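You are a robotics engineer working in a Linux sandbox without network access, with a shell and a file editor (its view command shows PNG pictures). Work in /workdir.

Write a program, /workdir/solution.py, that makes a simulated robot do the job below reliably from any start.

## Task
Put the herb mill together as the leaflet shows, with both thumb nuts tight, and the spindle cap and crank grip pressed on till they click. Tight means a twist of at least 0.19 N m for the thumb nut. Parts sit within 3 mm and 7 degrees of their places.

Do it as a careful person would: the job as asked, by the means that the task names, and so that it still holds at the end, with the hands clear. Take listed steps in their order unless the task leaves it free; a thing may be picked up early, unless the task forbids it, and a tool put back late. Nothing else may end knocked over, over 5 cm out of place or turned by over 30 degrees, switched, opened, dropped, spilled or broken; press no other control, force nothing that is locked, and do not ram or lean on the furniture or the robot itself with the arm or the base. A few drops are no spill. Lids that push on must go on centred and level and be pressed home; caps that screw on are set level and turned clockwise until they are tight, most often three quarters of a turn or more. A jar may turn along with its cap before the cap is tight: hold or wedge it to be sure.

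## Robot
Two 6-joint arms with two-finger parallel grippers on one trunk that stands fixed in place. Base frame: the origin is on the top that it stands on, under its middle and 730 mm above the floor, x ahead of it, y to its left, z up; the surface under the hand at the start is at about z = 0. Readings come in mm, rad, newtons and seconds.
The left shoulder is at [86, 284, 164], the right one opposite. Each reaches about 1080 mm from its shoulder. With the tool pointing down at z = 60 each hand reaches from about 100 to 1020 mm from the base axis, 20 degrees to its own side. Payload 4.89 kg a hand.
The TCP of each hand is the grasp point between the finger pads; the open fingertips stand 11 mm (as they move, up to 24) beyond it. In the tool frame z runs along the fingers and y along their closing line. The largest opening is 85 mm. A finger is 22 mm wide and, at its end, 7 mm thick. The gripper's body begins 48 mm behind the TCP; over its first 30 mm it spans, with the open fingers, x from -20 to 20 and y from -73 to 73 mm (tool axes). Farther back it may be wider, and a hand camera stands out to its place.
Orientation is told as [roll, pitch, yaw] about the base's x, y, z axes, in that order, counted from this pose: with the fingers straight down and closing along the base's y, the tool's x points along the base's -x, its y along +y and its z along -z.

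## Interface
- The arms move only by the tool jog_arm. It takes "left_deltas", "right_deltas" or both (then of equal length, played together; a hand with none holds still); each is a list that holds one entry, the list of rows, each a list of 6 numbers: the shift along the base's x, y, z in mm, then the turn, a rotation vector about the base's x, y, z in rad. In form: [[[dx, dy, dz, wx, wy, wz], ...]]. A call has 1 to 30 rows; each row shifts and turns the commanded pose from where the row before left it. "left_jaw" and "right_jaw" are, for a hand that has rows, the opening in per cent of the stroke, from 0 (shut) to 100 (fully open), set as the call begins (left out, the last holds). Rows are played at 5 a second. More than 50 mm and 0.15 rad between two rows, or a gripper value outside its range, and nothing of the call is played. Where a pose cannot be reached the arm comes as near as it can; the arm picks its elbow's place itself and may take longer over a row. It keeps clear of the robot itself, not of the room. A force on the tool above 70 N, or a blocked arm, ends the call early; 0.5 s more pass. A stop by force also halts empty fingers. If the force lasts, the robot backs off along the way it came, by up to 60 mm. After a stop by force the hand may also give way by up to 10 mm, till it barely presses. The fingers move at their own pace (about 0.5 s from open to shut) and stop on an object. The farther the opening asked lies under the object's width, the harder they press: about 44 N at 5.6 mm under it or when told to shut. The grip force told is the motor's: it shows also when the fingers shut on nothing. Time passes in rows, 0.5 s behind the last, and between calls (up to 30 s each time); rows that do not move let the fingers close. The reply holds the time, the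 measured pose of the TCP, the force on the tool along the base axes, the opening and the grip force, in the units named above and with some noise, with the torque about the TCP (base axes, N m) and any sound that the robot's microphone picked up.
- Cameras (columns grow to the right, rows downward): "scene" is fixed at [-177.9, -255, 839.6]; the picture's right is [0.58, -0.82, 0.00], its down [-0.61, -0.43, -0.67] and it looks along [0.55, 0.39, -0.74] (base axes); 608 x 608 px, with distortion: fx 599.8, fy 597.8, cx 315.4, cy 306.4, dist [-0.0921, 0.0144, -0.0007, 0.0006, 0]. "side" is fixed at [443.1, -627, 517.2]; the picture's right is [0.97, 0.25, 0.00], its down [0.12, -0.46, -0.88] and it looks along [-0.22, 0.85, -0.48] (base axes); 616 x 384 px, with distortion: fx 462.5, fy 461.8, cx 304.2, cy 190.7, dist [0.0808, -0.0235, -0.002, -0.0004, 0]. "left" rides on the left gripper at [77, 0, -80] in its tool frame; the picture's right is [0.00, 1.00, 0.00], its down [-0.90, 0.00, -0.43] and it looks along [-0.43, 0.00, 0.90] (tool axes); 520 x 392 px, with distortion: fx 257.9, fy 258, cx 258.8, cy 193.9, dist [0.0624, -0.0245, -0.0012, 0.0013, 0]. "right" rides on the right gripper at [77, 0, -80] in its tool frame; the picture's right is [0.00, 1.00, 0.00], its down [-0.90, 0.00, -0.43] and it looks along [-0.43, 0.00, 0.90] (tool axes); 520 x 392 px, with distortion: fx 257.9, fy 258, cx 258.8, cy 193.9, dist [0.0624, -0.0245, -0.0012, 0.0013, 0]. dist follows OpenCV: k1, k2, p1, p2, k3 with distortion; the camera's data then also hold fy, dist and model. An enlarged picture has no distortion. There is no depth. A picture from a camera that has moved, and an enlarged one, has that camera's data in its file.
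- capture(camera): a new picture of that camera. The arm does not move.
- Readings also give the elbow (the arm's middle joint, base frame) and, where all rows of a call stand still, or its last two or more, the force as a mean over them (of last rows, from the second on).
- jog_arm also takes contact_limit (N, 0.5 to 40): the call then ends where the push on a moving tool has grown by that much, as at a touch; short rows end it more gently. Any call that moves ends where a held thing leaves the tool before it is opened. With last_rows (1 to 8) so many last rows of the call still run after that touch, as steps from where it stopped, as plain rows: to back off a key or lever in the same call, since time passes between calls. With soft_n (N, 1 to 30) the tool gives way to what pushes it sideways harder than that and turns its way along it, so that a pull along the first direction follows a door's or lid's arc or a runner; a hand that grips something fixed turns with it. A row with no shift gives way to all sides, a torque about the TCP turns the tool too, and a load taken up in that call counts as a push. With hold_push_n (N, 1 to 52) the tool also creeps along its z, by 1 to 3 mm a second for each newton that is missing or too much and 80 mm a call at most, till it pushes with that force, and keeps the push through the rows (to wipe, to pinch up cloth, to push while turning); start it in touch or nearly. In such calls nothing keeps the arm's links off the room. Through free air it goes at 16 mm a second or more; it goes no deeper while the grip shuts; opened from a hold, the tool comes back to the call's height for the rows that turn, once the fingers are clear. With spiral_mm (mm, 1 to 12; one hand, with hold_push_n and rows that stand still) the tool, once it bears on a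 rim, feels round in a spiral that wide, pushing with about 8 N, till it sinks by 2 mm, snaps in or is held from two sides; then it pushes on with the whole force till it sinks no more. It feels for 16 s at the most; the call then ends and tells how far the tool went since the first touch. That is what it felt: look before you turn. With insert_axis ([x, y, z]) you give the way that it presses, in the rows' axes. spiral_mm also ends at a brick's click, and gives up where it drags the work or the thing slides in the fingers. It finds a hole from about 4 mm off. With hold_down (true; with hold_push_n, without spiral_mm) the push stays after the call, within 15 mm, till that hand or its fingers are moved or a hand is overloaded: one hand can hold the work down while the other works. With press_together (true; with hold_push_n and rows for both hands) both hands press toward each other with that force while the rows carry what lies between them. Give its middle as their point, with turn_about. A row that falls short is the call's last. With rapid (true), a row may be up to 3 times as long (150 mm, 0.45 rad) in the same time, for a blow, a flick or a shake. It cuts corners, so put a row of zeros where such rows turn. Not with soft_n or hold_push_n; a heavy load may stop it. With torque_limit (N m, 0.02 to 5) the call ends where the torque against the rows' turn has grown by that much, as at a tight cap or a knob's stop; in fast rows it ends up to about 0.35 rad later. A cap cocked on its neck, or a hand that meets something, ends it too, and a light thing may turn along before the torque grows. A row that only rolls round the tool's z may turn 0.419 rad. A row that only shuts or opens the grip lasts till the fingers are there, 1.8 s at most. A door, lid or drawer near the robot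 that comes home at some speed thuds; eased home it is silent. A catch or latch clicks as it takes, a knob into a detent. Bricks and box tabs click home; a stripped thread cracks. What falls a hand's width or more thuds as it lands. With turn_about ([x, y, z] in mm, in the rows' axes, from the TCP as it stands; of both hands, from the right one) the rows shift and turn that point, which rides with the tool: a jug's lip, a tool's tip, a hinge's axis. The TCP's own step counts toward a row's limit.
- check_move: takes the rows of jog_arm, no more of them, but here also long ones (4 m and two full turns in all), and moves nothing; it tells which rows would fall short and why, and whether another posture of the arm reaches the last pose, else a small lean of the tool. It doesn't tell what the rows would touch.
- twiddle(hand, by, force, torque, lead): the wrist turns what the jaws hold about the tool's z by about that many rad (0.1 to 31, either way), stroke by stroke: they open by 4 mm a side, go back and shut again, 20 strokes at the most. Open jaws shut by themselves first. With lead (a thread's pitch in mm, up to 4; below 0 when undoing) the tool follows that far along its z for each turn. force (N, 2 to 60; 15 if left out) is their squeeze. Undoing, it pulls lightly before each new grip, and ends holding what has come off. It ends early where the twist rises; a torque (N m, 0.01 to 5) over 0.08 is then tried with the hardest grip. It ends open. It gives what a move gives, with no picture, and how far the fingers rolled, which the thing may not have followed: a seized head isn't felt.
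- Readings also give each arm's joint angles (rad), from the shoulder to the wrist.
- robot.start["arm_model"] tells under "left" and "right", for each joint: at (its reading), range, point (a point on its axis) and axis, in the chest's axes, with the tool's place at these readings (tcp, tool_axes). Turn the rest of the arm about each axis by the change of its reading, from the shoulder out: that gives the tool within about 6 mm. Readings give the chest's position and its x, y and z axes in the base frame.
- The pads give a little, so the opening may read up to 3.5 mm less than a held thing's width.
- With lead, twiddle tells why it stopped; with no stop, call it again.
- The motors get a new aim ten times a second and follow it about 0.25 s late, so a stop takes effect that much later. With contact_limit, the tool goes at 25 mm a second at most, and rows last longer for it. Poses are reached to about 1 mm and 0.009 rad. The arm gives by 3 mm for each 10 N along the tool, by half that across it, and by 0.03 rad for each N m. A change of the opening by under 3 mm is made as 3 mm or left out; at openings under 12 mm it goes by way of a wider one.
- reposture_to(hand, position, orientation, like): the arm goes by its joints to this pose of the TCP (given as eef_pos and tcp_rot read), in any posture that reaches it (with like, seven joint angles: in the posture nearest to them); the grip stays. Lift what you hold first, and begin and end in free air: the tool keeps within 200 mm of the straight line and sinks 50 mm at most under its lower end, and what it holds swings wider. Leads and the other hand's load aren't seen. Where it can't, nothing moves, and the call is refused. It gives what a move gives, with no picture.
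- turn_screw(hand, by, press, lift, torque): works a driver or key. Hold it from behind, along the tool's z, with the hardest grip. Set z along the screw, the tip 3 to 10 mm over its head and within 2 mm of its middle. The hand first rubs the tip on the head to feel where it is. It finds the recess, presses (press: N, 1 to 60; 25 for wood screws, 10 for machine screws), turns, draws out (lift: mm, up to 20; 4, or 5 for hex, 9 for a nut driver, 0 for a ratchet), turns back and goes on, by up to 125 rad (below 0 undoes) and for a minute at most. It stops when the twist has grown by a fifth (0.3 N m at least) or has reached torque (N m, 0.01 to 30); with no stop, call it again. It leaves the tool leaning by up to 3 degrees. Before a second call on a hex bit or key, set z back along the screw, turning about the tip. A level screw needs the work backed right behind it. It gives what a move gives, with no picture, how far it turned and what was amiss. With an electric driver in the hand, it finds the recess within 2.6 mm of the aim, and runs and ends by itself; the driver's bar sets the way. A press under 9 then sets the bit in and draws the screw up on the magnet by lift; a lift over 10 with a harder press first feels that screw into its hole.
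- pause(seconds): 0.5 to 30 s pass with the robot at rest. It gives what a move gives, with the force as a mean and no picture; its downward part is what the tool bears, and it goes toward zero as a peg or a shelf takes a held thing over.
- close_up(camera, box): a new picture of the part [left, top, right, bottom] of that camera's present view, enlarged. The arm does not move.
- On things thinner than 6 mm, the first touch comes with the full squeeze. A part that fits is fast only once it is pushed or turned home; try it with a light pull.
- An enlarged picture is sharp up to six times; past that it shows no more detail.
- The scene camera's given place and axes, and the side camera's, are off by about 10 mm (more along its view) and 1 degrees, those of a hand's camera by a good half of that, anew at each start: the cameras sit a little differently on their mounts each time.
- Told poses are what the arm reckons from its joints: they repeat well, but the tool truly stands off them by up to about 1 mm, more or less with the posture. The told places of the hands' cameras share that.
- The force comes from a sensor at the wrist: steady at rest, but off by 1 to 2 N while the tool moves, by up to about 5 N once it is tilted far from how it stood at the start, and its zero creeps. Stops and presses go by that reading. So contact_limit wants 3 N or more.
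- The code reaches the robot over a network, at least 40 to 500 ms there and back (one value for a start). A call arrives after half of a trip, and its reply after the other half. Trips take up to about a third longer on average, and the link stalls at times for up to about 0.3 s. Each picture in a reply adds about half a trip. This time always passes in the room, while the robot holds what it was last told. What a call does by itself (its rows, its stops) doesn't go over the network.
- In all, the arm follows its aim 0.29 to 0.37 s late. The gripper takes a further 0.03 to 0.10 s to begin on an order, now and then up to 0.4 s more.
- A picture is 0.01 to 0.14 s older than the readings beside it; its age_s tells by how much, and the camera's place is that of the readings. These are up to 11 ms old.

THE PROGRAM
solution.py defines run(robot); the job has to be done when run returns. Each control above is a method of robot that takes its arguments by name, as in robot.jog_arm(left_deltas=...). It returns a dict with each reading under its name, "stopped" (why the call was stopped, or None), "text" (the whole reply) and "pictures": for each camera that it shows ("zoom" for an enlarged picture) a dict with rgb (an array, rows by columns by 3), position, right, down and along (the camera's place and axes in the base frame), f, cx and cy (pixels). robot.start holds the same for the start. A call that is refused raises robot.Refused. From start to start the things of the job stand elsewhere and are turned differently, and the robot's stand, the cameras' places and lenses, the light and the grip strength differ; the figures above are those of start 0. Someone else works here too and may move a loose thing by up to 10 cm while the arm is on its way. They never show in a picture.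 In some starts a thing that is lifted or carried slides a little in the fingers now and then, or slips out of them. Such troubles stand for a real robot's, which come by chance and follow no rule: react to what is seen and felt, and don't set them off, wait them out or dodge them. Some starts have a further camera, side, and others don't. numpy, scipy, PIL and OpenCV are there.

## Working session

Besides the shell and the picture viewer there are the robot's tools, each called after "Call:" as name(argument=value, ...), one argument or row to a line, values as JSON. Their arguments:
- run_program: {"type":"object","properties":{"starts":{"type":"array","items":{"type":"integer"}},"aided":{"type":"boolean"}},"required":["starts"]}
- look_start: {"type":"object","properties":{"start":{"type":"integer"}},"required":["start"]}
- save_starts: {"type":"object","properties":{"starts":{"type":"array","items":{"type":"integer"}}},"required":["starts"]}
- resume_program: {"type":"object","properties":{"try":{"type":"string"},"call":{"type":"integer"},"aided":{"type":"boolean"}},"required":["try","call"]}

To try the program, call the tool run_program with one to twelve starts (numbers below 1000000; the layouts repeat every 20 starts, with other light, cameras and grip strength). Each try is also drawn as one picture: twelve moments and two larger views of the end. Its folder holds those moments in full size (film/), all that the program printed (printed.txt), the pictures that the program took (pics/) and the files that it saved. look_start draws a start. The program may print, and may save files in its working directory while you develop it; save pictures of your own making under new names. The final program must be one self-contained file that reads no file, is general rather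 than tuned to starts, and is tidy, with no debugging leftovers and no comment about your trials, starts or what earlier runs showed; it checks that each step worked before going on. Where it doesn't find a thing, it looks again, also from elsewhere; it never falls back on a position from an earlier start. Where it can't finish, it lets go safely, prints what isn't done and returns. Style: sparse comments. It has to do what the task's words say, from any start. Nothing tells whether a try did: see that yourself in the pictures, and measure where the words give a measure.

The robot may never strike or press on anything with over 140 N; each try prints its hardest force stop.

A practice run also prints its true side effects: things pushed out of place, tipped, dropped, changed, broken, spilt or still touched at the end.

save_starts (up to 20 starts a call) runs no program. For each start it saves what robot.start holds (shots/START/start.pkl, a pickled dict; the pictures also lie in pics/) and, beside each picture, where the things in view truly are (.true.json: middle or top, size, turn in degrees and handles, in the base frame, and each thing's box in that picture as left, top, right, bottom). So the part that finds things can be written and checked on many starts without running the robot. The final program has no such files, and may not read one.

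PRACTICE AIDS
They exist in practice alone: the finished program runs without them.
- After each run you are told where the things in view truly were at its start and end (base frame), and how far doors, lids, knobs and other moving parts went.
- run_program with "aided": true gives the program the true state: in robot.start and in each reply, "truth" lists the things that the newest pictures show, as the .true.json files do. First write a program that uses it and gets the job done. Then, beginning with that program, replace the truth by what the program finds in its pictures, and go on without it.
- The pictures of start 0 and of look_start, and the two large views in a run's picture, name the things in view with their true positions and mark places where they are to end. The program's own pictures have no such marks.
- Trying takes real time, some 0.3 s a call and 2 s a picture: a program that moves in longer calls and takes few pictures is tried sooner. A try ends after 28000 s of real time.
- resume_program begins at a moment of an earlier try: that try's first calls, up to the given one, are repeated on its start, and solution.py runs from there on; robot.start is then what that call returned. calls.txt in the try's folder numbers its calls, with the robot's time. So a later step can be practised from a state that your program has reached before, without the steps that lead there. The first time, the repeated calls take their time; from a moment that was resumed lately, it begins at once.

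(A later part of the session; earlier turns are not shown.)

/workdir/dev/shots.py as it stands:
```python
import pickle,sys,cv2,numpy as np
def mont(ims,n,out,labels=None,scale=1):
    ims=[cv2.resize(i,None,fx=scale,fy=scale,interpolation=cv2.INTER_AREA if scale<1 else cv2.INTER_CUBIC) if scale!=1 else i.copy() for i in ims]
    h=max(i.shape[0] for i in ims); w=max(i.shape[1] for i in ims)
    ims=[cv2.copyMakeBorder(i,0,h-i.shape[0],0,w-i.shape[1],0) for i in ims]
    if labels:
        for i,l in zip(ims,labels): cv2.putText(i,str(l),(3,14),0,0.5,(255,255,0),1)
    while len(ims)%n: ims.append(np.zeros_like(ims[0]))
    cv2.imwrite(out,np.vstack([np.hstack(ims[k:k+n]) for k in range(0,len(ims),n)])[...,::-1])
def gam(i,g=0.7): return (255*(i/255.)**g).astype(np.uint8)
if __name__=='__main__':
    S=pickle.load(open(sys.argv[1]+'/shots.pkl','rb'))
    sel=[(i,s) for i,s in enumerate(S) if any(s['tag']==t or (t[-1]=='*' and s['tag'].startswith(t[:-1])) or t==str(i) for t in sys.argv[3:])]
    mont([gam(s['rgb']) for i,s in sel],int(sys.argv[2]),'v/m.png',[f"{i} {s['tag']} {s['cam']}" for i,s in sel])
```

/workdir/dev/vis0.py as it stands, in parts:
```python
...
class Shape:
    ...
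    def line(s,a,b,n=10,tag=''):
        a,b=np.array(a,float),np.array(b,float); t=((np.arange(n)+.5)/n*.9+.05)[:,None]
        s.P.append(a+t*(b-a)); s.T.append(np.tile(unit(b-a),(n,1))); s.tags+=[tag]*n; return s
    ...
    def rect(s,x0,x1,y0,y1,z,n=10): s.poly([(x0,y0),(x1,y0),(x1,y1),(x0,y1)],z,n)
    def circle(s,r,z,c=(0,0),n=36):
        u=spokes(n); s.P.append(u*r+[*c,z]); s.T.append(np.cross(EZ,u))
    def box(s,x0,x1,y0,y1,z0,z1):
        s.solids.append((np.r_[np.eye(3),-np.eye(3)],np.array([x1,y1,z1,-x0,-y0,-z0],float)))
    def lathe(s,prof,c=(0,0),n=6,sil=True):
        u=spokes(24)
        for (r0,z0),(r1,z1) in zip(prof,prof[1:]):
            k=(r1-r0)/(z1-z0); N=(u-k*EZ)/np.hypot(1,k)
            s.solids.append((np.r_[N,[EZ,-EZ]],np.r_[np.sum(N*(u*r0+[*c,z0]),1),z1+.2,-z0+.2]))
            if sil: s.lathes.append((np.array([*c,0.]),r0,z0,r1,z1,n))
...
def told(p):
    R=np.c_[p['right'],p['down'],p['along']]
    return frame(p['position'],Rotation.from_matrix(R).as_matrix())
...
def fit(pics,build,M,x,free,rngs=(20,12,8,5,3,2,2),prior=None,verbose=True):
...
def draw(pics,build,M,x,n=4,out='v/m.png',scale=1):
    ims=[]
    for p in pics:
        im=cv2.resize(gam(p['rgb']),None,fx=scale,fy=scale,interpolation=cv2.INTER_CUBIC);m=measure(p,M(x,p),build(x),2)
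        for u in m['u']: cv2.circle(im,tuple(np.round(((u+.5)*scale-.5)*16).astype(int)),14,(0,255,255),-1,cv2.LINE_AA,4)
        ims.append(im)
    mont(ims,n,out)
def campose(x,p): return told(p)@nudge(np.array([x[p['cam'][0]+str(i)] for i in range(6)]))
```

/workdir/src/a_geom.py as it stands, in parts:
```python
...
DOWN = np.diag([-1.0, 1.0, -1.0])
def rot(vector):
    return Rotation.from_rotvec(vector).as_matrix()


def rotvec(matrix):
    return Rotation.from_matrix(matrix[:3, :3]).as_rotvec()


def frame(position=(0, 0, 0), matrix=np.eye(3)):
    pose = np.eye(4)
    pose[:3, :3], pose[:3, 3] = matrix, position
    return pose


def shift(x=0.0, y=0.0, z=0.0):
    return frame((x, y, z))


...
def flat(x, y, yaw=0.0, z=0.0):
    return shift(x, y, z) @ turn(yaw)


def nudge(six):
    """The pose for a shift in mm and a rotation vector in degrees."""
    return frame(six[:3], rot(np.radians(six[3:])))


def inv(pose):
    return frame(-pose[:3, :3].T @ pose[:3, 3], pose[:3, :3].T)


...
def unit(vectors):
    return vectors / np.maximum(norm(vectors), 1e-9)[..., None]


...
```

View /workdir/v/m.png

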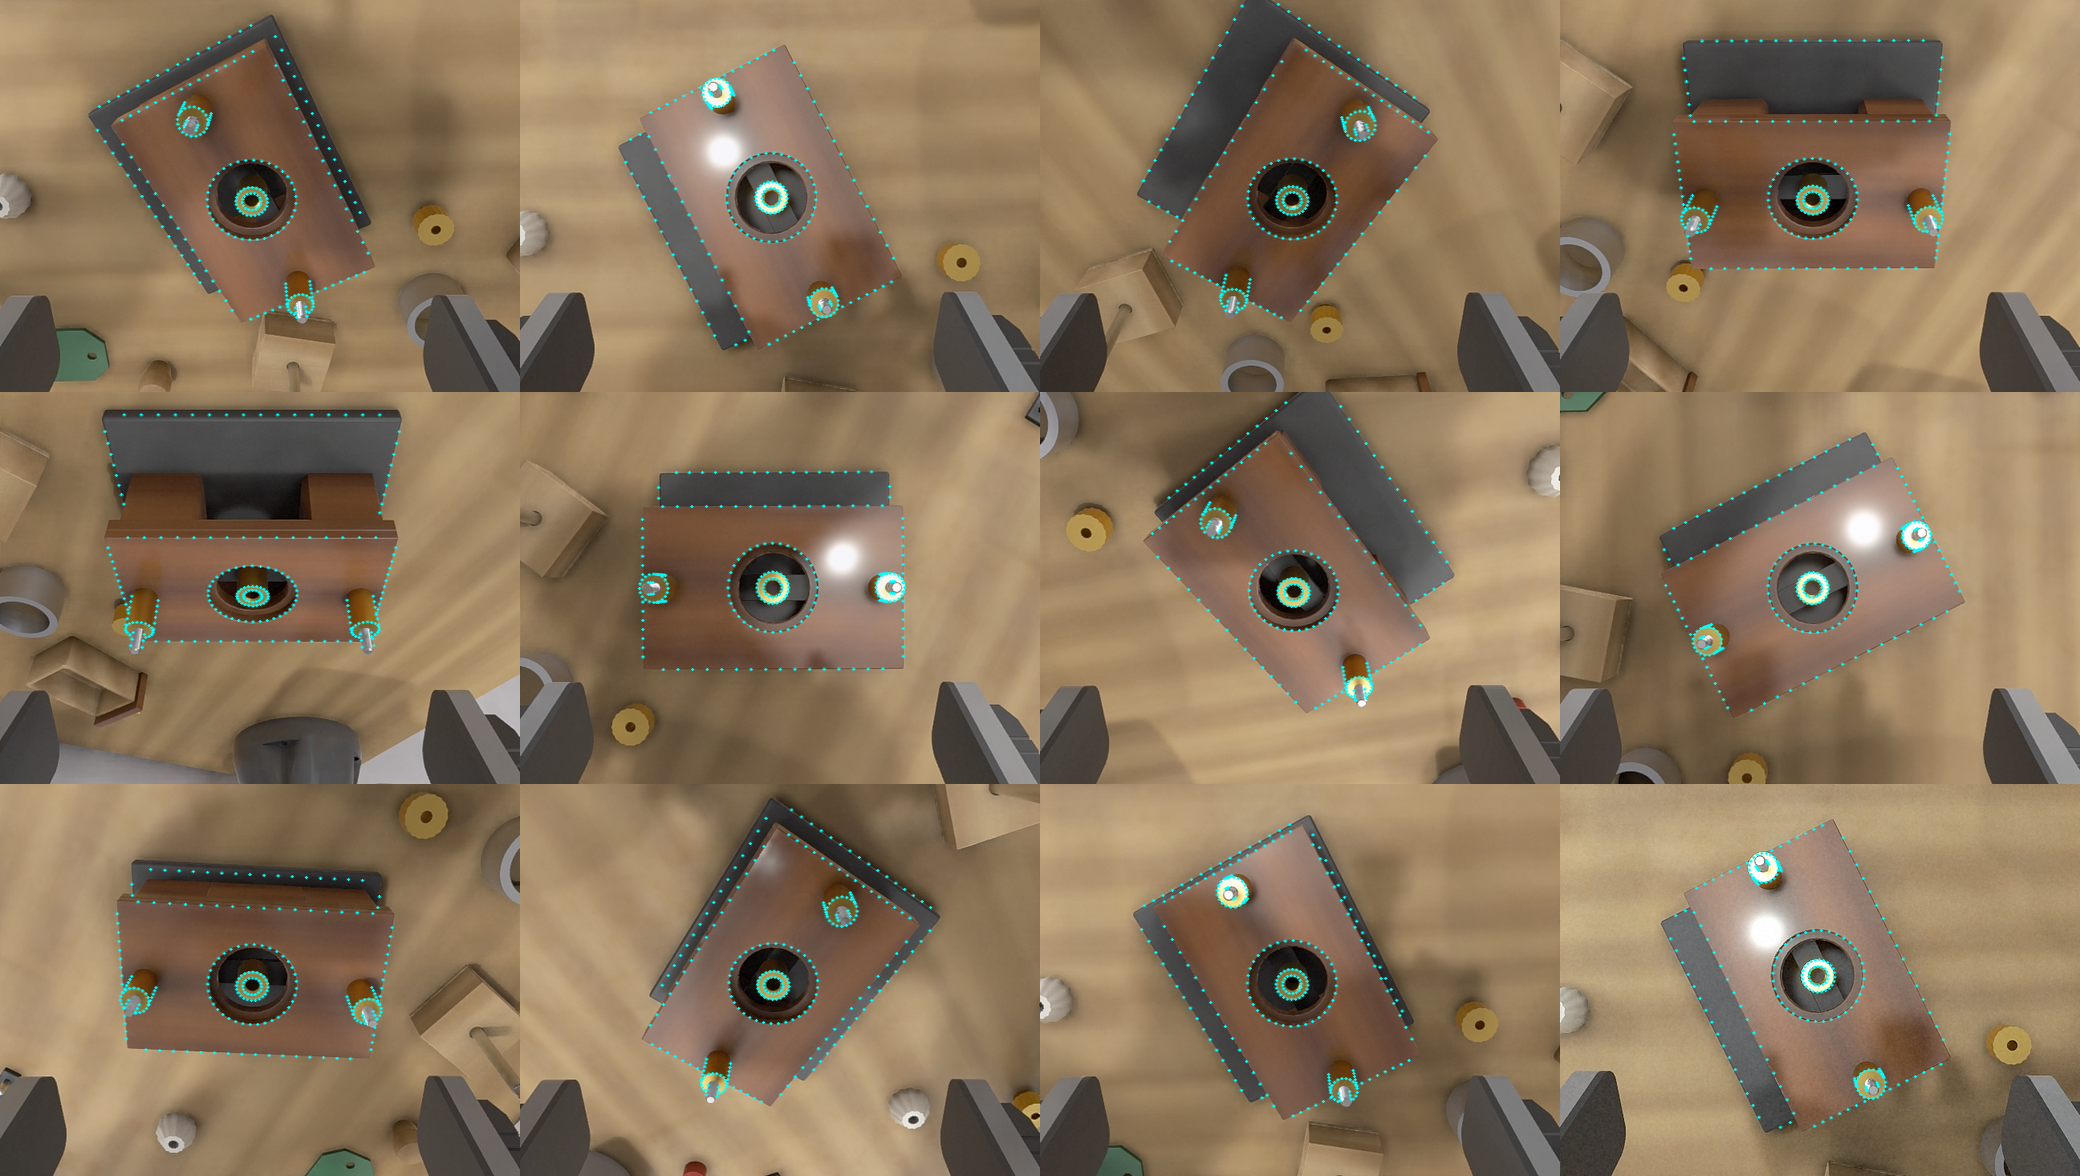

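```bash
cd /workdir; cat > dev/cal2.py <<'E'
from vis0 import *
S=pickle.load(open('runs/004_start2/shots.pkl','rb'))
def housing(x):
    s=Shape();a,b,h=x['a'],x['b'],x['h']
    s.rect(-a,a,-b,b,h,16);s.box(-a,a,-b,b,h-x['th'],h);s.rect(-a,a,-b,b,h-x['th'],8)
    for sg in(-1,1):
        s.box(*sorted((sg*x['oa'],sg*x['wa'])),-x['wb'],x['wb'],0,h-1)
        s.line([sg*x['oa'],-x['wb'],x['ph']],[sg*x['wa'],-x['wb'],x['ph']],6)
        s.line([sg*x['oa'],-x['wb'],x['ph']],[sg*x['oa'],-x['wb'],45],6)
        s.line([sg*x['wa'],-x['wb'],x['ph']],[sg*x['wa'],-x['wb'],45],6)
        s.line([sg*x['wa'],x['wb'],x['ph']],[sg*x['wa'],x['wb'],45],6)
    s.line([-60,x['wb2'],x['ph']],[60,x['wb2'],x['ph']],8)
    s.line([-25,-x['wb'],x['oh']],[25,-x['wb'],x['oh']],8)
    s.rect(-x['pa'],x['pa'],-x['pf'],x['pb'],x['ph'],16);s.box(-x['pa'],x['pa'],-x['pf'],x['pb'],0,x['ph']);s.rect(-x['pa'],x['pa'],-x['pf'],x['pb'],x['p0'],16)
    s.circle(x['rr'],h)
    s.circle(x['br'],x['bh'],n=24);s.circle(x['bi'],x['bh'],n=16)
    for sg in(-1,1):
        c=(sg*x['sx'],0);s.circle(x['pr'],x['pz'],c,20);s.lathe([(x['pr'],h),(x['pr'],x['pz'])],c);s.lathe([(x['sr'],x['pz']),(x['sr'],103)],c,3)
    return s
x=pickle.load(open('dev/x1.pkl','rb'));x.update(pb=55,ph=8,oa=29,oh=46,p0=0,wb2=44,wb=44,wa=70,th=14)
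M=lambda x,p: inv(campose(x,p))@flat(x['X'],x['Y'],x['yaw'],x['Z'])
if __name__=='__main__':
    pics=[p for p in S if p['tag'] in('housing','housingz')]
    cam=[c+str(i) for c in 'lr' for i in range(6)]
    dims=['a','b','h','pa','pf','pb','ph','rr','br','bi','bh','sx','pr','pz','sr','th','oa','wa','wb','wb2','p0']
    x=fit(pics,housing,M,x,['X','Y','yaw']+cam+dims,(6,5,4,3,2,2))
    pickle.dump(x,open('dev/x2.pkl','wb'))
    for p in pics:
        y=fit([p],housing,M,x,['X','Y','yaw']+(['Z'] if p['tag']=='housing' else []),(3,2),verbose=False)
        if p['tag']=='housing': print(p['cam'],p['read'][p['cam']+'_tcp_rot'],[round(y[k]-x[k],2) for k in('X','Y','yaw','Z')])
    draw([S[20],S[64],S[21],S[19]],housing,M,x,2,scale=2)
E
time python3 dev/cal2.py
```

```text
med px 0.4 n 5569 {'X': 267.75, 'Y': 119.45, 'yaw': 26.82, 'l0': 7.5, 'l1': 2.66, 'l2': -2.93, 'l3': 0.14, 'l4': -1.07, 'l5': -0.47, 'r0': 4.78, 'r1': 0.22, 'r2': -9.68, 'r3': 0.1, 'r4': -0.01, 'r5': 0.23, 'a': 76.61, 'b': 47.99, 'h': 66.3, 'pa': 81.91, 'pf': 81.63, 'pb': 56.19, 'ph': 8.11, 'rr': 26.24, 'br': 9.29, 'bi': 5.6, 'bh': 66.69, 'sx': 63.42, 'pr': 7.68, 'pz': 91.0, 'sr': 3.08, 'th': 14.15, 'oa': 28.01, 'wa': 71.24, 'wb': 45.79, 'wb2': 45.81, 'p0': 0.11}
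right [0.0, 0.002, -0.002] [np.float64(0.09), np.float64(-0.04), np.float64(0.01), np.float64(-0.62)]
right [0.003, 0.429, 0.004] [np.float64(0.15), np.float64(-0.11), np.float64(0.02), np.float64(1.04)]
right [-0.005, 0.002, 1.049] [np.float64(0.23), np.float64(-0.16), np.float64(-0.0), np.float64(-0.12)]
right [0.002, 0.0, 2.042] [np.float64(0.08), np.float64(0.17), np.float64(-0.02), np.float64(-0.29)]
right [-0.003, -0.436, 2.044] [np.float64(0.27), np.float64(0.16), np.float64(-0.04), np.float64(0.03)]
right [-0.005, 0.438, 2.037] [np.float64(-0.29), np.float64(-0.19), np.float64(0.01), np.float64(0.0)]
right [0.005, -0.004, 2.966] [np.float64(0.22), np.float64(-0.06), np.float64(-0.04), np.float64(0.35)]
right [-0.002, 0.435, 1.575] [np.float64(-0.12), np.float64(-0.01), np.float64(0.04), np.float64(-0.44)]
right [-0.004, 0.003, -1.047] [np.float64(0.15), np.float64(0.09), np.float64(0.1), np.float64(-0.66)]
right [-0.002, -0.005, -2.084] [np.float64(-0.1), np.float64(0.19), np.float64(0.02), np.float64(0.37)]
right [0.002, 0.178, -0.018] [np.float64(-0.12), np.float64(0.02), np.float64(-0.0), np.float64(-0.03)]
left [0.001, 0.435, 0.0] [np.float64(-0.23), np.float64(-0.34), np.float64(-0.08), np.float64(1.17)]
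left [-0.033, 0.07, -0.908] [np.float64(-0.11), np.float64(-0.16), np.float64(0.07), np.float64(-0.01)]
left [0.0, -0.004, -2.096] [np.float64(0.55), np.float64(-0.43), np.float64(-0.15), np.float64(0.24)]
left [-0.002, 0.0, -2.791] [np.float64(0.62), np.float64(-1.42), np.float64(0.08), np.float64(0.39)]
left [0.001, -0.346, -1.099] [np.float64(0.13), np.float64(-0.19), np.float64(0.11), np.float64(-0.37)]
real	0m17.393s
user	0m19.455s
sys	0m0.263s
```

View /workdir/v/m.png

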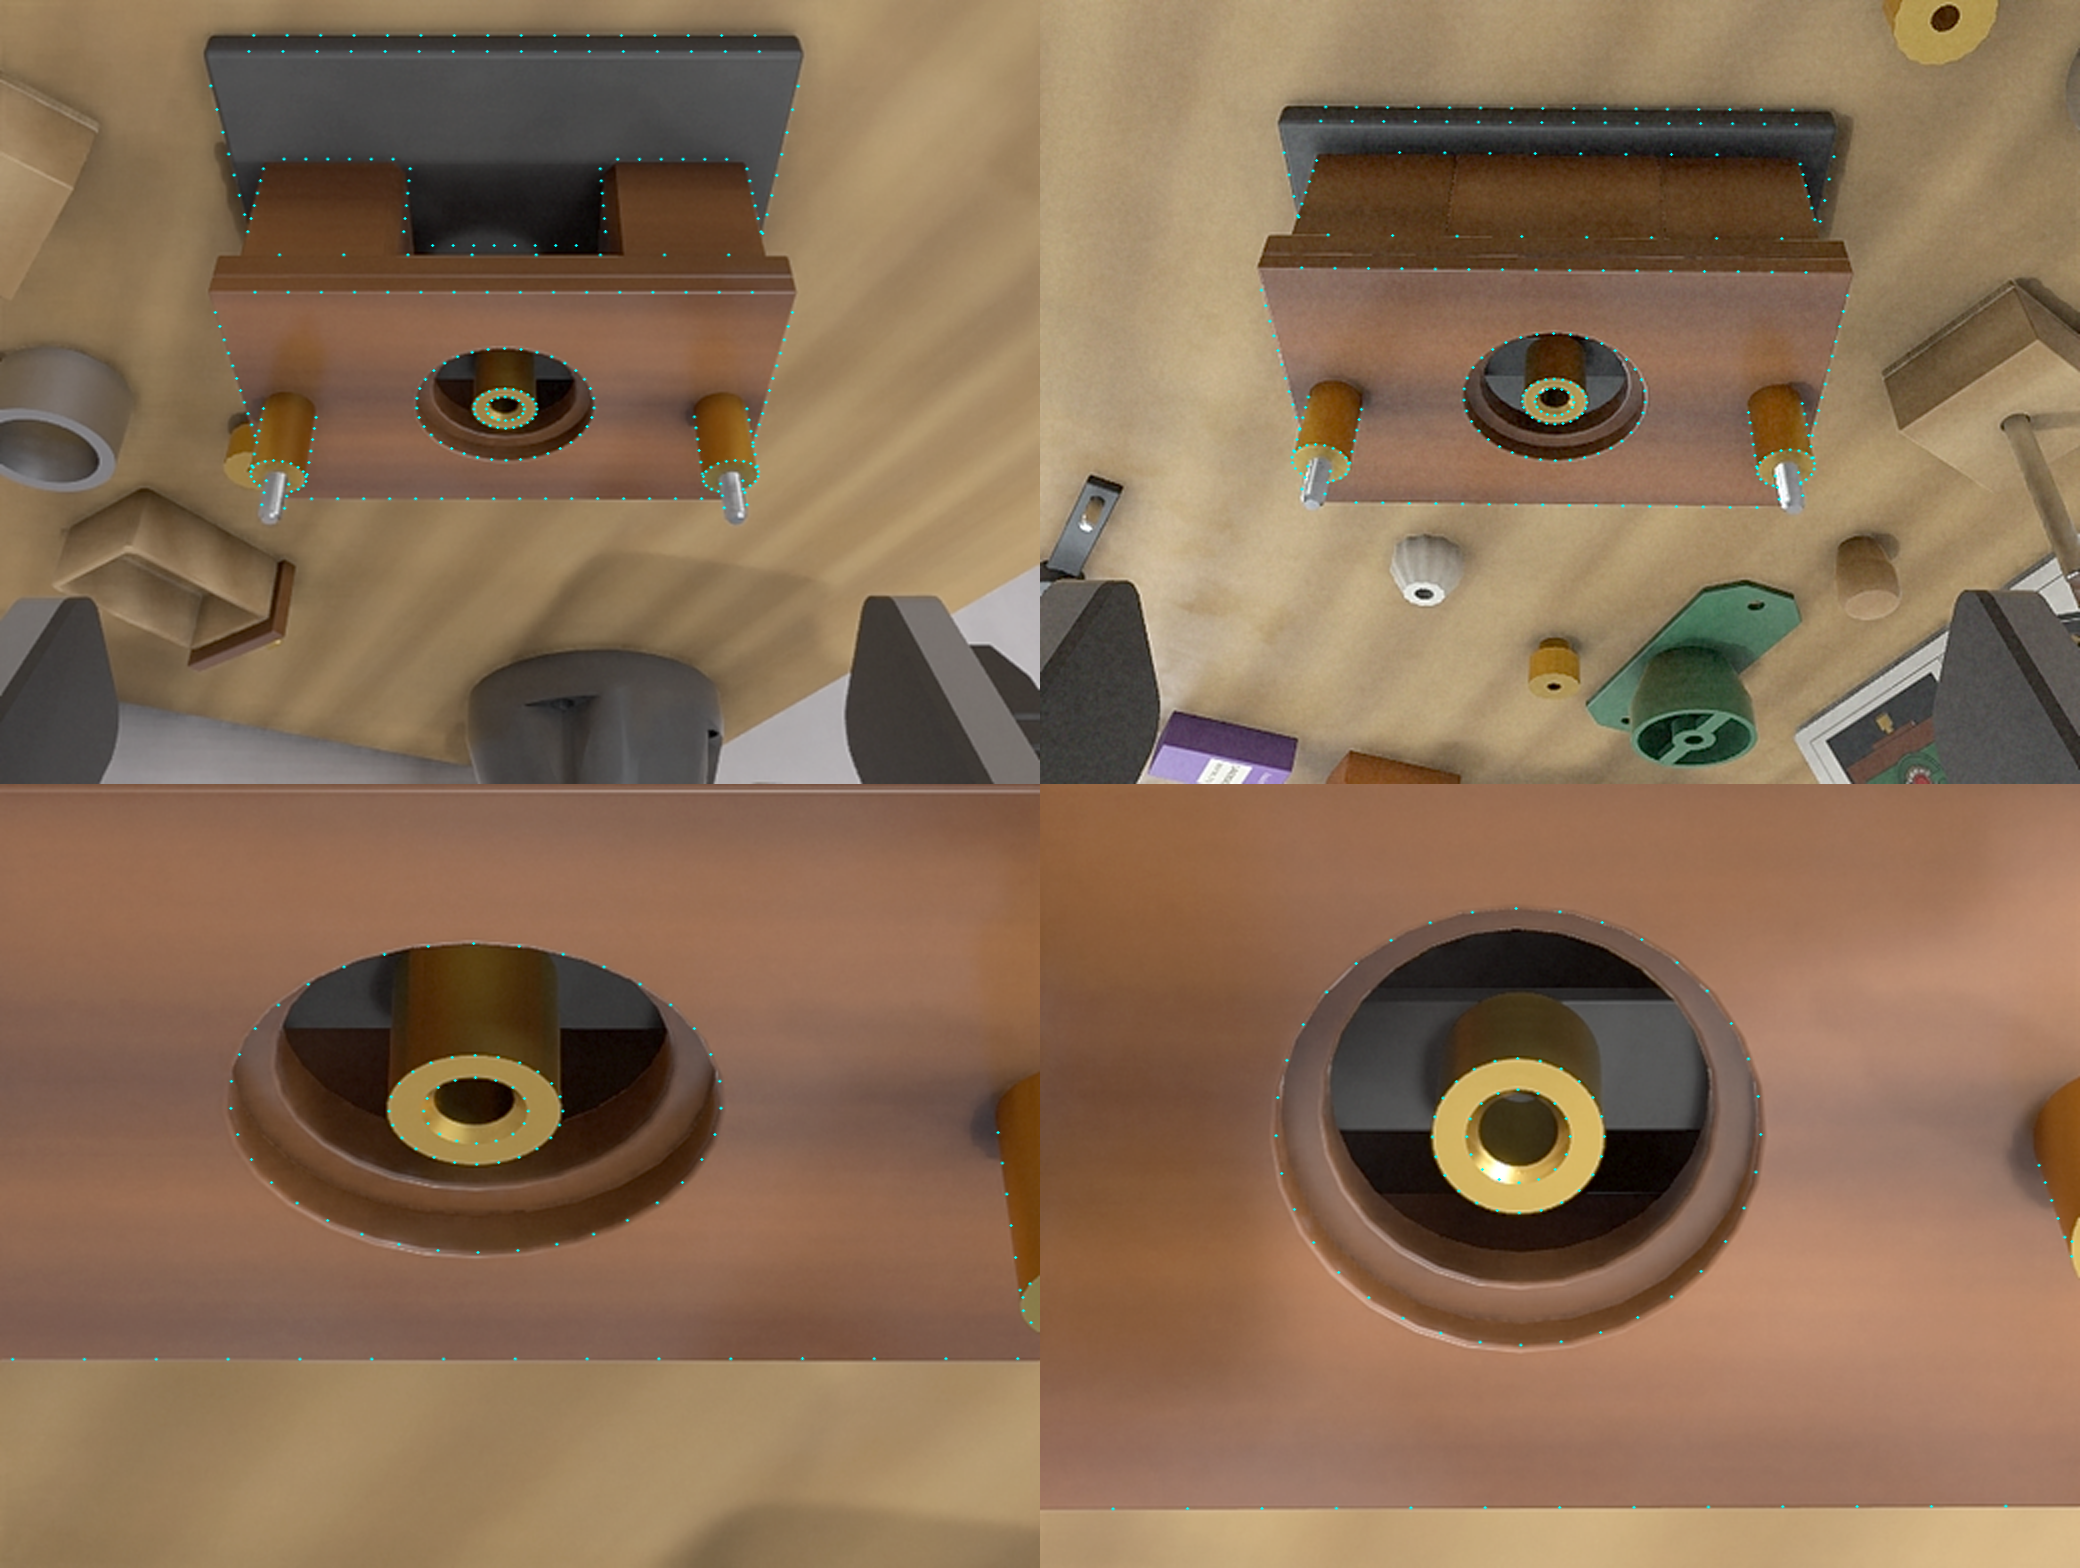

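```bash
cd /workdir; cat > dev/cal3.py <<'E'
from cal2 import *
x=pickle.load(open('dev/x2.pkl','rb'));x.update(a=75,b=47,pa=80,pf=80,pb=55,sx=62,pr=7.5,br=9,bi=5.5,h=66,pz=90,ph=8,th=14,p0=0,bh=66.3,rr=25.6,wa=70,wb=44,wb2=44,oa=28.5,l2=4,r2=-2.5,sr=3)
pics=[p for p in S if p['tag'] in('housing','housingz') and p is not S[63]]
cam=[c+str(i) for c in 'lr' for i in range(6)]
x=fit(pics,housing,M,x,['X','Y','yaw']+cam+['bh','rr','wa','wb','wb2','oa','pz'],(6,5,4,3,2,2))
pickle.dump(x,open('dev/x3.pkl','wb'))
for s in range(0,20,3):
    d=pickle.load(open(f'shots/{s}/start.pkl','rb'))
    for h in('left','right'):
        T=frame(d[h+'_eef_pos'],Rotation.from_euler('xyz',d[h+'_tcp_rot']).as_matrix()@DOWN)
        A=inv(T)@told(d['pictures'][h]);print(s,h,A[:3,3].round(2),np.degrees(rotvec(A)).round(2),A[:3,2].round(4),d['pictures'][h]['cx'],d['pictures'][h]['dist'])
E
time python3 dev/cal3.py;  python3 - <<'E'
import pickle,cv2,sys
sys.path.insert(0,'dev')
from shots import *
S=pickle.load(open('runs/004_start2/shots.pkl','rb'))
mont([gam(S[i]['rgb'],.5) for i in (10,11)],2,'v/m.png',scale=2)
E
```

```text
med px 0.41 n 5251 {'X': 267.74, 'Y': 119.45, 'yaw': 26.93, 'l0': 7.01, 'l1': 3.25, 'l2': 3.26, 'l3': 0.27, 'l4': -1.01, 'l5': -0.54, 'r0': 4.32, 'r1': 0.61, 'r2': -3.03, 'r3': 0.18, 'r4': 0.06, 'r5': 0.13, 'bh': 66.46, 'rr': 25.66, 'wa': 69.93, 'wb': 44.58, 'wb2': 44.75, 'oa': 27.49, 'pz': 90.34}
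0 left [ 76.1   -0.34 -79.7 ] [-20.03 -19.94  88.46] [-4.302e-01  7.000e-04  9.027e-01] 258.8 [ 0.0624 -0.0245 -0.0012  0.0013  0.    ]
0 right [ 7.75e+01 -6.00e-02 -8.00e+01] [-20.04 -19.99  88.45] [-4.308e-01  2.000e-04  9.025e-01] 258.8 [ 0.0624 -0.0245 -0.0012  0.0013  0.    ]
3 left [ 76.5  -0.6 -80.4] [-19.94 -20.05  88.38] [-0.4304 -0.0012  0.9026] 258.8 [ 0.0624 -0.0245 -0.0012  0.0013  0.    ]
3 right [ 77.2   -0.55 -79.7 ] [-19.98 -19.97  88.35] [-4.301e-01  1.000e-04  9.028e-01] 258.8 [ 0.0624 -0.0245 -0.0012  0.0013  0.    ]
6 left [ 76.6    0.85 -79.2 ] [-19.92 -20.08  88.39] [-0.4305 -0.0017  0.9026] 258.8 [ 0.0624 -0.0245 -0.0012  0.0013  0.    ]
6 right [ 7.65e+01 -7.00e-02 -7.99e+01] [-19.99 -20.04  88.34] [-4.309e-01 -4.000e-04  9.024e-01] 258.8 [ 0.0624 -0.0245 -0.0012  0.0013  0.    ]
9 left [ 76.1  -0.3 -80.2] [-20.02 -20.04  88.36] [-4.311e-01 -1.000e-04  9.023e-01] 258.8 [ 0.0624 -0.0245 -0.0012  0.0013  0.    ]
9 right [ 77.6   -0.28 -79.9 ] [-20.02 -20.06  88.35] [-4.314e-01 -3.000e-04  9.022e-01] 258.8 [ 0.0624 -0.0245 -0.0012  0.0013  0.    ]
12 left [ 76.4   0.8 -80.1] [-20.07 -20.05  88.47] [-4.317e-01 -1.000e-04  9.020e-01] 258.8 [ 0.0624 -0.0245 -0.0012  0.0013  0.    ]
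12 right [ 76.7   -0.22 -79.9 ] [-20.03 -20.09  88.44] [-4.317e-01 -9.000e-04  9.020e-01] 258.8 [ 0.0624 -0.0245 -0.0012  0.0013  0.    ]
15 left [ 77.54  -0.8  -80.26] [-20.01 -20.    88.43] [-0.4306 -0.      0.9025] 258.8 [ 0.0624 -0.0245 -0.0012  0.0013  0.    ]
15 right [ 77.12   0.66 -80.18] [-19.98 -20.05  88.38] [-4.309e-01 -7.000e-04  9.024e-01] 258.8 [ 0.0624 -0.0245 -0.0012  0.0013  0.    ]
18 left [ 76.    0.1 -80.3] [-19.96 -19.96  88.44] [-4.297e-01 -2.000e-04  9.030e-01] 258.8 [ 0.0624 -0.0245 -0.0012  0.0013  0.    ]
18 right [ 77.1  -0.5 -79.8] [-19.96 -19.98  88.45] [-4.299e-01 -5.000e-04  9.029e-01] 258.8 [ 0.0624 -0.0245 -0.0012  0.0013  0.    ]
real	0m8.635s
user	0m10.850s
sys	0m0.243s
```

View /workdir/v/m.png

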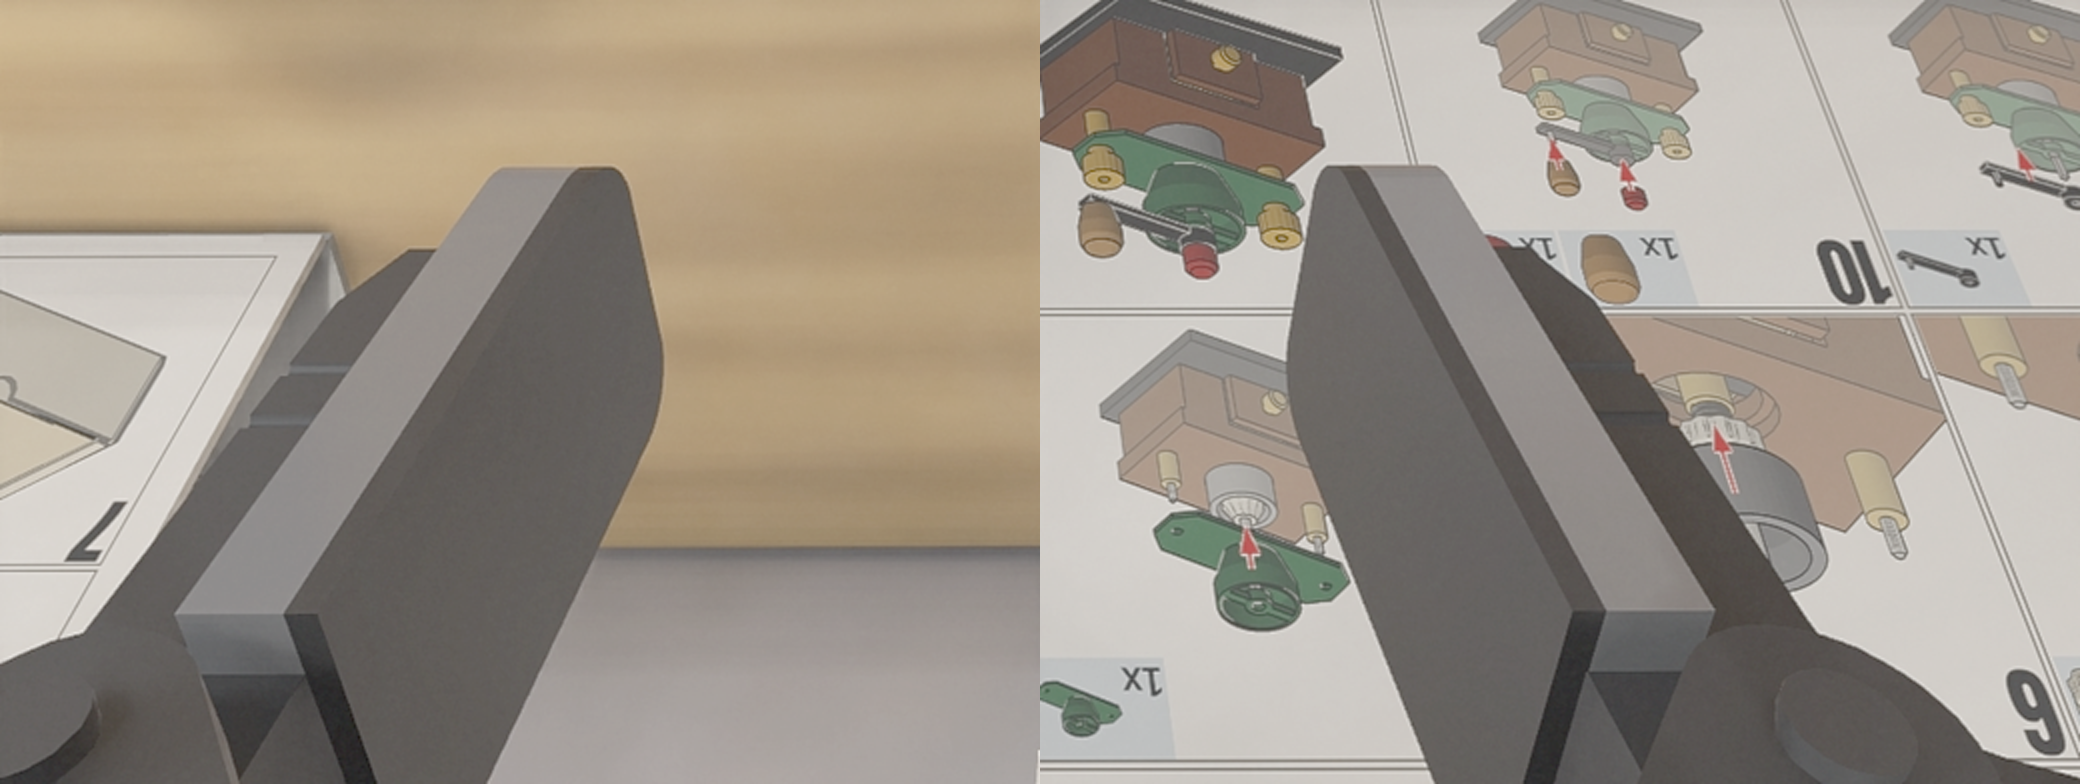

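```bash
cd /workdir; cat > dev/cal4.py <<'E'
from vis0 import *
np.set_printoptions(suppress=True,precision=2,linewidth=200)
S=pickle.load(open('runs/004_start2/shots.pkl','rb'))
am=pickle.load(open('shots/2/start.pkl','rb'))['arm_model']
def fk(m,q):
    T=np.eye(4)
    for i in range(7):
        if i==2: continue
        R=rot(unit(np.array(m['axis'][i]))*(q[i]-m['at'][i]));p=np.array(m['point'][i])
        T=T@frame(p-R@p,R)
    return shift(0,0,164)@T@frame(m['tcp'],np.array(m['tool_axes']).T)
last=None
for p in S:
    h=p['cam'];d=p['read']
    if d['clock']==last: continue
    last=d['clock']
    T=frame(d[h+'_eef_pos'],Rotation.from_euler('xyz',d[h+'_tcp_rot']).as_matrix()@DOWN)
    A=inv(T)@told(p);F=fk(am[h],d[h+'_joint angles'])
    e=T[:3,:3]@(A[:3,3]-[77,0,-80])
    if int(last)%3==0: print(h,np.array(d[h+'_eef_pos']),np.degrees(d[h+'_tcp_rot']).round(0),'cam in tool',A[:3,3],'base',e,'fk-told',F[:3,3]-T[:3,3])
E
python3 dev/cal4.py
```

```text
right [400.3 -59.4 299.8] [0. 0. 0.] cam in tool [ 77.16   0.1  -80.35] base [-0.16  0.1   0.35] fk-told [ 0.39 -0.24  0.8 ]
right [400.3 -59.4 299.7] [ 0.  0. -0.] cam in tool [ 77.26   0.11 -80.25] base [-0.26  0.11  0.25] fk-told [ 0.39 -0.24  0.9 ]
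right [214.9 119.5 251.1] [ 0.  0. -0.] cam in tool [ 77.36  -0.05 -80.15] base [-0.36 -0.05  0.15] fk-told [ 0.12 -0.24  0.16]
right [251.6 121.4 248.1] [ 0. 10. -1.] cam in tool [ 77.35  -0.16 -79.77] base [-0.39 -0.15 -0.17] fk-told [-0.47  0.02 -0.24]
right [442.8 -76.4 151. ] [-0. 10. 90.] cam in tool [ 76.5    0.09 -80.12] base [-0.09  0.52  0.03] fk-told [-0.03  0.29  0.5 ]
right [327.8 -55.  174.9] [ 0. 25.  0.] cam in tool [ 77.4    0.26 -79.92] base [-0.4   0.26  0.09] fk-told [ 0.11  0.25 -0.13]
right [213.8 -54.8 157.8] [  0. -15.  -0.] cam in tool [ 77.47   0.05 -80.2 ] base [-0.51  0.05  0.07] fk-told [-0.1  -0.02  0.24]
right [ 293.5 -135.   157.5] [ -0. -15.  90.] cam in tool [ 76.98   0.47 -80.15] base [-0.47 -0.02  0.15] fk-told [ 0.04 -0.2  -0.15]
right [ 187.9 -111.7  135.1] [-0. 25. -0.] cam in tool [ 77.07   0.1  -79.71] base [-0.19  0.1  -0.23] fk-told [ 0.43 -0.31 -0.28]
left [380.2 329.8 329.8] [ 0.  0. -0.] cam in tool [ 77.2   -0.55 -80.2 ] base [-0.2  -0.55  0.2 ] fk-told [-0.34 -0.01  0.78]
left [344.4 357.  163.6] [-0. 25. -0.] cam in tool [ 77.06  -0.9  -80.15] base [ 0.01 -0.9   0.17] fk-told [-0.   -0.33 -0.02]
left [324.7 383.8 164.6] [   0.   -0. -116.] cam in tool [ 76.06   0.63 -80.3 ] base [ 0.15 -1.12  0.31] fk-told [-0.12 -0.27  0.04]
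left [419.5 256.5 159.7] [-0. 25. -0.] cam in tool [ 76.94  -0.59 -80.35] base [ 0.2  -0.59  0.29] fk-told [-0.62  0.34 -0.8 ]
left [399.6 285.  161.2] [   1.    0. -116.] cam in tool [ 76.06   0.58 -80.15] base [ 0.11 -1.1   0.15] fk-told [ 0.19 -0.21  0.21]
left [440.6 267.  152.7] [  -0.  -10. -170.] cam in tool [ 76.81   0.72 -80.05] base [-0.05 -0.74  0.08] fk-told [-0.19 -0.27 -0.31]
left [401.2 162.3 204.9] [  0.   0. -26.] cam in tool [ 76.46  -0.73 -79.95] base [ 0.16 -0.89 -0.05] fk-told [-0.15  0.05 -0.2 ]
left [495.3 372.8 159.5] [-1. 22. -4.] cam in tool [ 76.62  -0.81 -80.44] base [ 0.46 -0.84  0.28] fk-told [ 0.13 -0.23  0.03]
left [492.3 366.8 158.2] [-1. 21.  0.] cam in tool [ 76.71  -0.61 -79.97] base [ 0.27 -0.61 -0.12] fk-told [ 0.87  0.25 -0.18]
left [451.3 374.7 143.7] [  0. -10.  60.] cam in tool [ 77.71  -0.29 -79.96] base [-0.1  -0.75 -0.16] fk-told [-0.74 -0.16 -0.29]
```

```bash
cd /workdir; cat > dev/cal5.py <<'E'
from vis0 import *
np.set_printoptions(suppress=True,precision=2,linewidth=200)
S=pickle.load(open('runs/004_start2/shots.pkl','rb'))
x0=pickle.load(open('dev/x3.pkl','rb'));cam={c+str(i):x0[c+str(i)] for c in 'lr' for i in range(6)}
a=np.arctan2(.4307,.9025)
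MOUNT=frame([77,0,-80],np.c_[[0,1,0],[-np.cos(a),0,-np.sin(a)],[-np.sin(a),0,np.cos(a)]])
def pads(x):
    s=Shape();w=x['w'];t=x['tip'];b=t-x['L'];hx=x['hx'];r=x['r'];x1=x['x0']+hx;x2=x['x0']-hx
    for g in(-1,1):
        y=g*w+x['y0']
        s.line([x2,y,b],[x2,y,t-r],16);s.line([x2+r,y,t],[x1-r,y,t],10)
        s.line([x1,y+g*x['s1'],b],[x1,y+g*x['s1'],t-r],16);s.line([x1,y+g*x['s2'],b],[x1,y+g*x['s2'],t-r],16)
        s.line([x1,y+g*x['s1'],b],[x1,y+g*x['s2'],b],5)
        s.line([x1,y,b],[x2,y,b],8)
        q=np.radians(42);c=(x1-r+r*np.sin(q),t-r+r*np.cos(q))
        s.line([c[0],y+g*1,c[1]],[c[0],y+g*x['s2'],c[1]],5)
        s.box(x2,x1,*sorted((y,y+g*5)),b,t-2)
    return s
if __name__=='__main__':
    M=lambda x,p: inv(MOUNT@nudge(np.array([x[p['cam'][0]+str(i)] for i in range(6)])))
    x=dict(cam,w=42.6,tip=11,L=37.5,hx=11,r=4,x0=0,y0=0,s1=1.3,s2=5.3)
    pics=[S[1],S[10],S[11]]
    x=fit(pics,pads,M,x,['tip','x0','y0'],(20,15,10,6))
    x=fit(pics,pads,M,x,['tip','x0','y0','L','hx','r','s1','s2'],(6,4,3,2,2))
    print(fit([S[55]],pads,M,x,['tip','x0','y0'],(8,6,4,3,2,2))['tip'])
    y=fit([S[55]],pads,M,x,['l%d'%i for i in range(6)],(8,6,4,3,2,2));print([round(cam['l%d'%i],2) for i in range(6)])
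    y=fit([S[1]],pads,M,x,['r%d'%i for i in range(6)],(8,6,4,3,2,2));print([round(cam['r%d'%i],2) for i in range(6)])
    for i in (3,5,7):
        w=S[i]['read']['right_gripper_width'];print(w)
        fit([S[i]],pads,M,dict(x,w=w/2,tip=11+13*(1-(w/85)**2)),['tip','w'],(12,8,6,4,3,2,2))
    draw(pics+[S[55]],pads,M,x,2,scale=2)
E
python3 dev/cal5.py
```

```text
med px 0.57 n 241 {'tip': 10.55, 'x0': 0.37, 'y0': 0.12}
med px 0.27 n 277 {'tip': 10.89, 'x0': -0.0, 'y0': 0.12, 'L': 37.63, 'hx': 11.03, 'r': 4.81, 's1': 1.57, 's2': 6.62}
med px 0.67 n 70 {'tip': 11.95, 'x0': -1.2, 'y0': -0.21}
11.950357609729453
med px 0.61 n 78 {'l0': 16.97, 'l1': 9.21, 'l2': 1.83, 'l3': 3.98, 'l4': -6.18, 'l5': -1.02}
[np.float64(7.01), np.float64(3.25), np.float64(3.26), np.float64(0.27), np.float64(-1.01), np.float64(-0.54)]
med px 0.12 n 145 {'r0': 4.09, 'r1': 0.75, 'r2': -2.69, 'r3': 0.24, 'r4': 0.16, 'r5': 0.05}
[np.float64(4.32), np.float64(0.61), np.float64(-3.03), np.float64(0.18), np.float64(0.06), np.float64(0.13)]
50.1
med px 0.17 n 146 {'tip': 20.83, 'w': 25.2}
20.1
med px 0.19 n 146 {'tip': 24.08, 'w': 10.15}
0.0
med px 0.32 n 96 {'tip': 23.88, 'w': -0.83}
```

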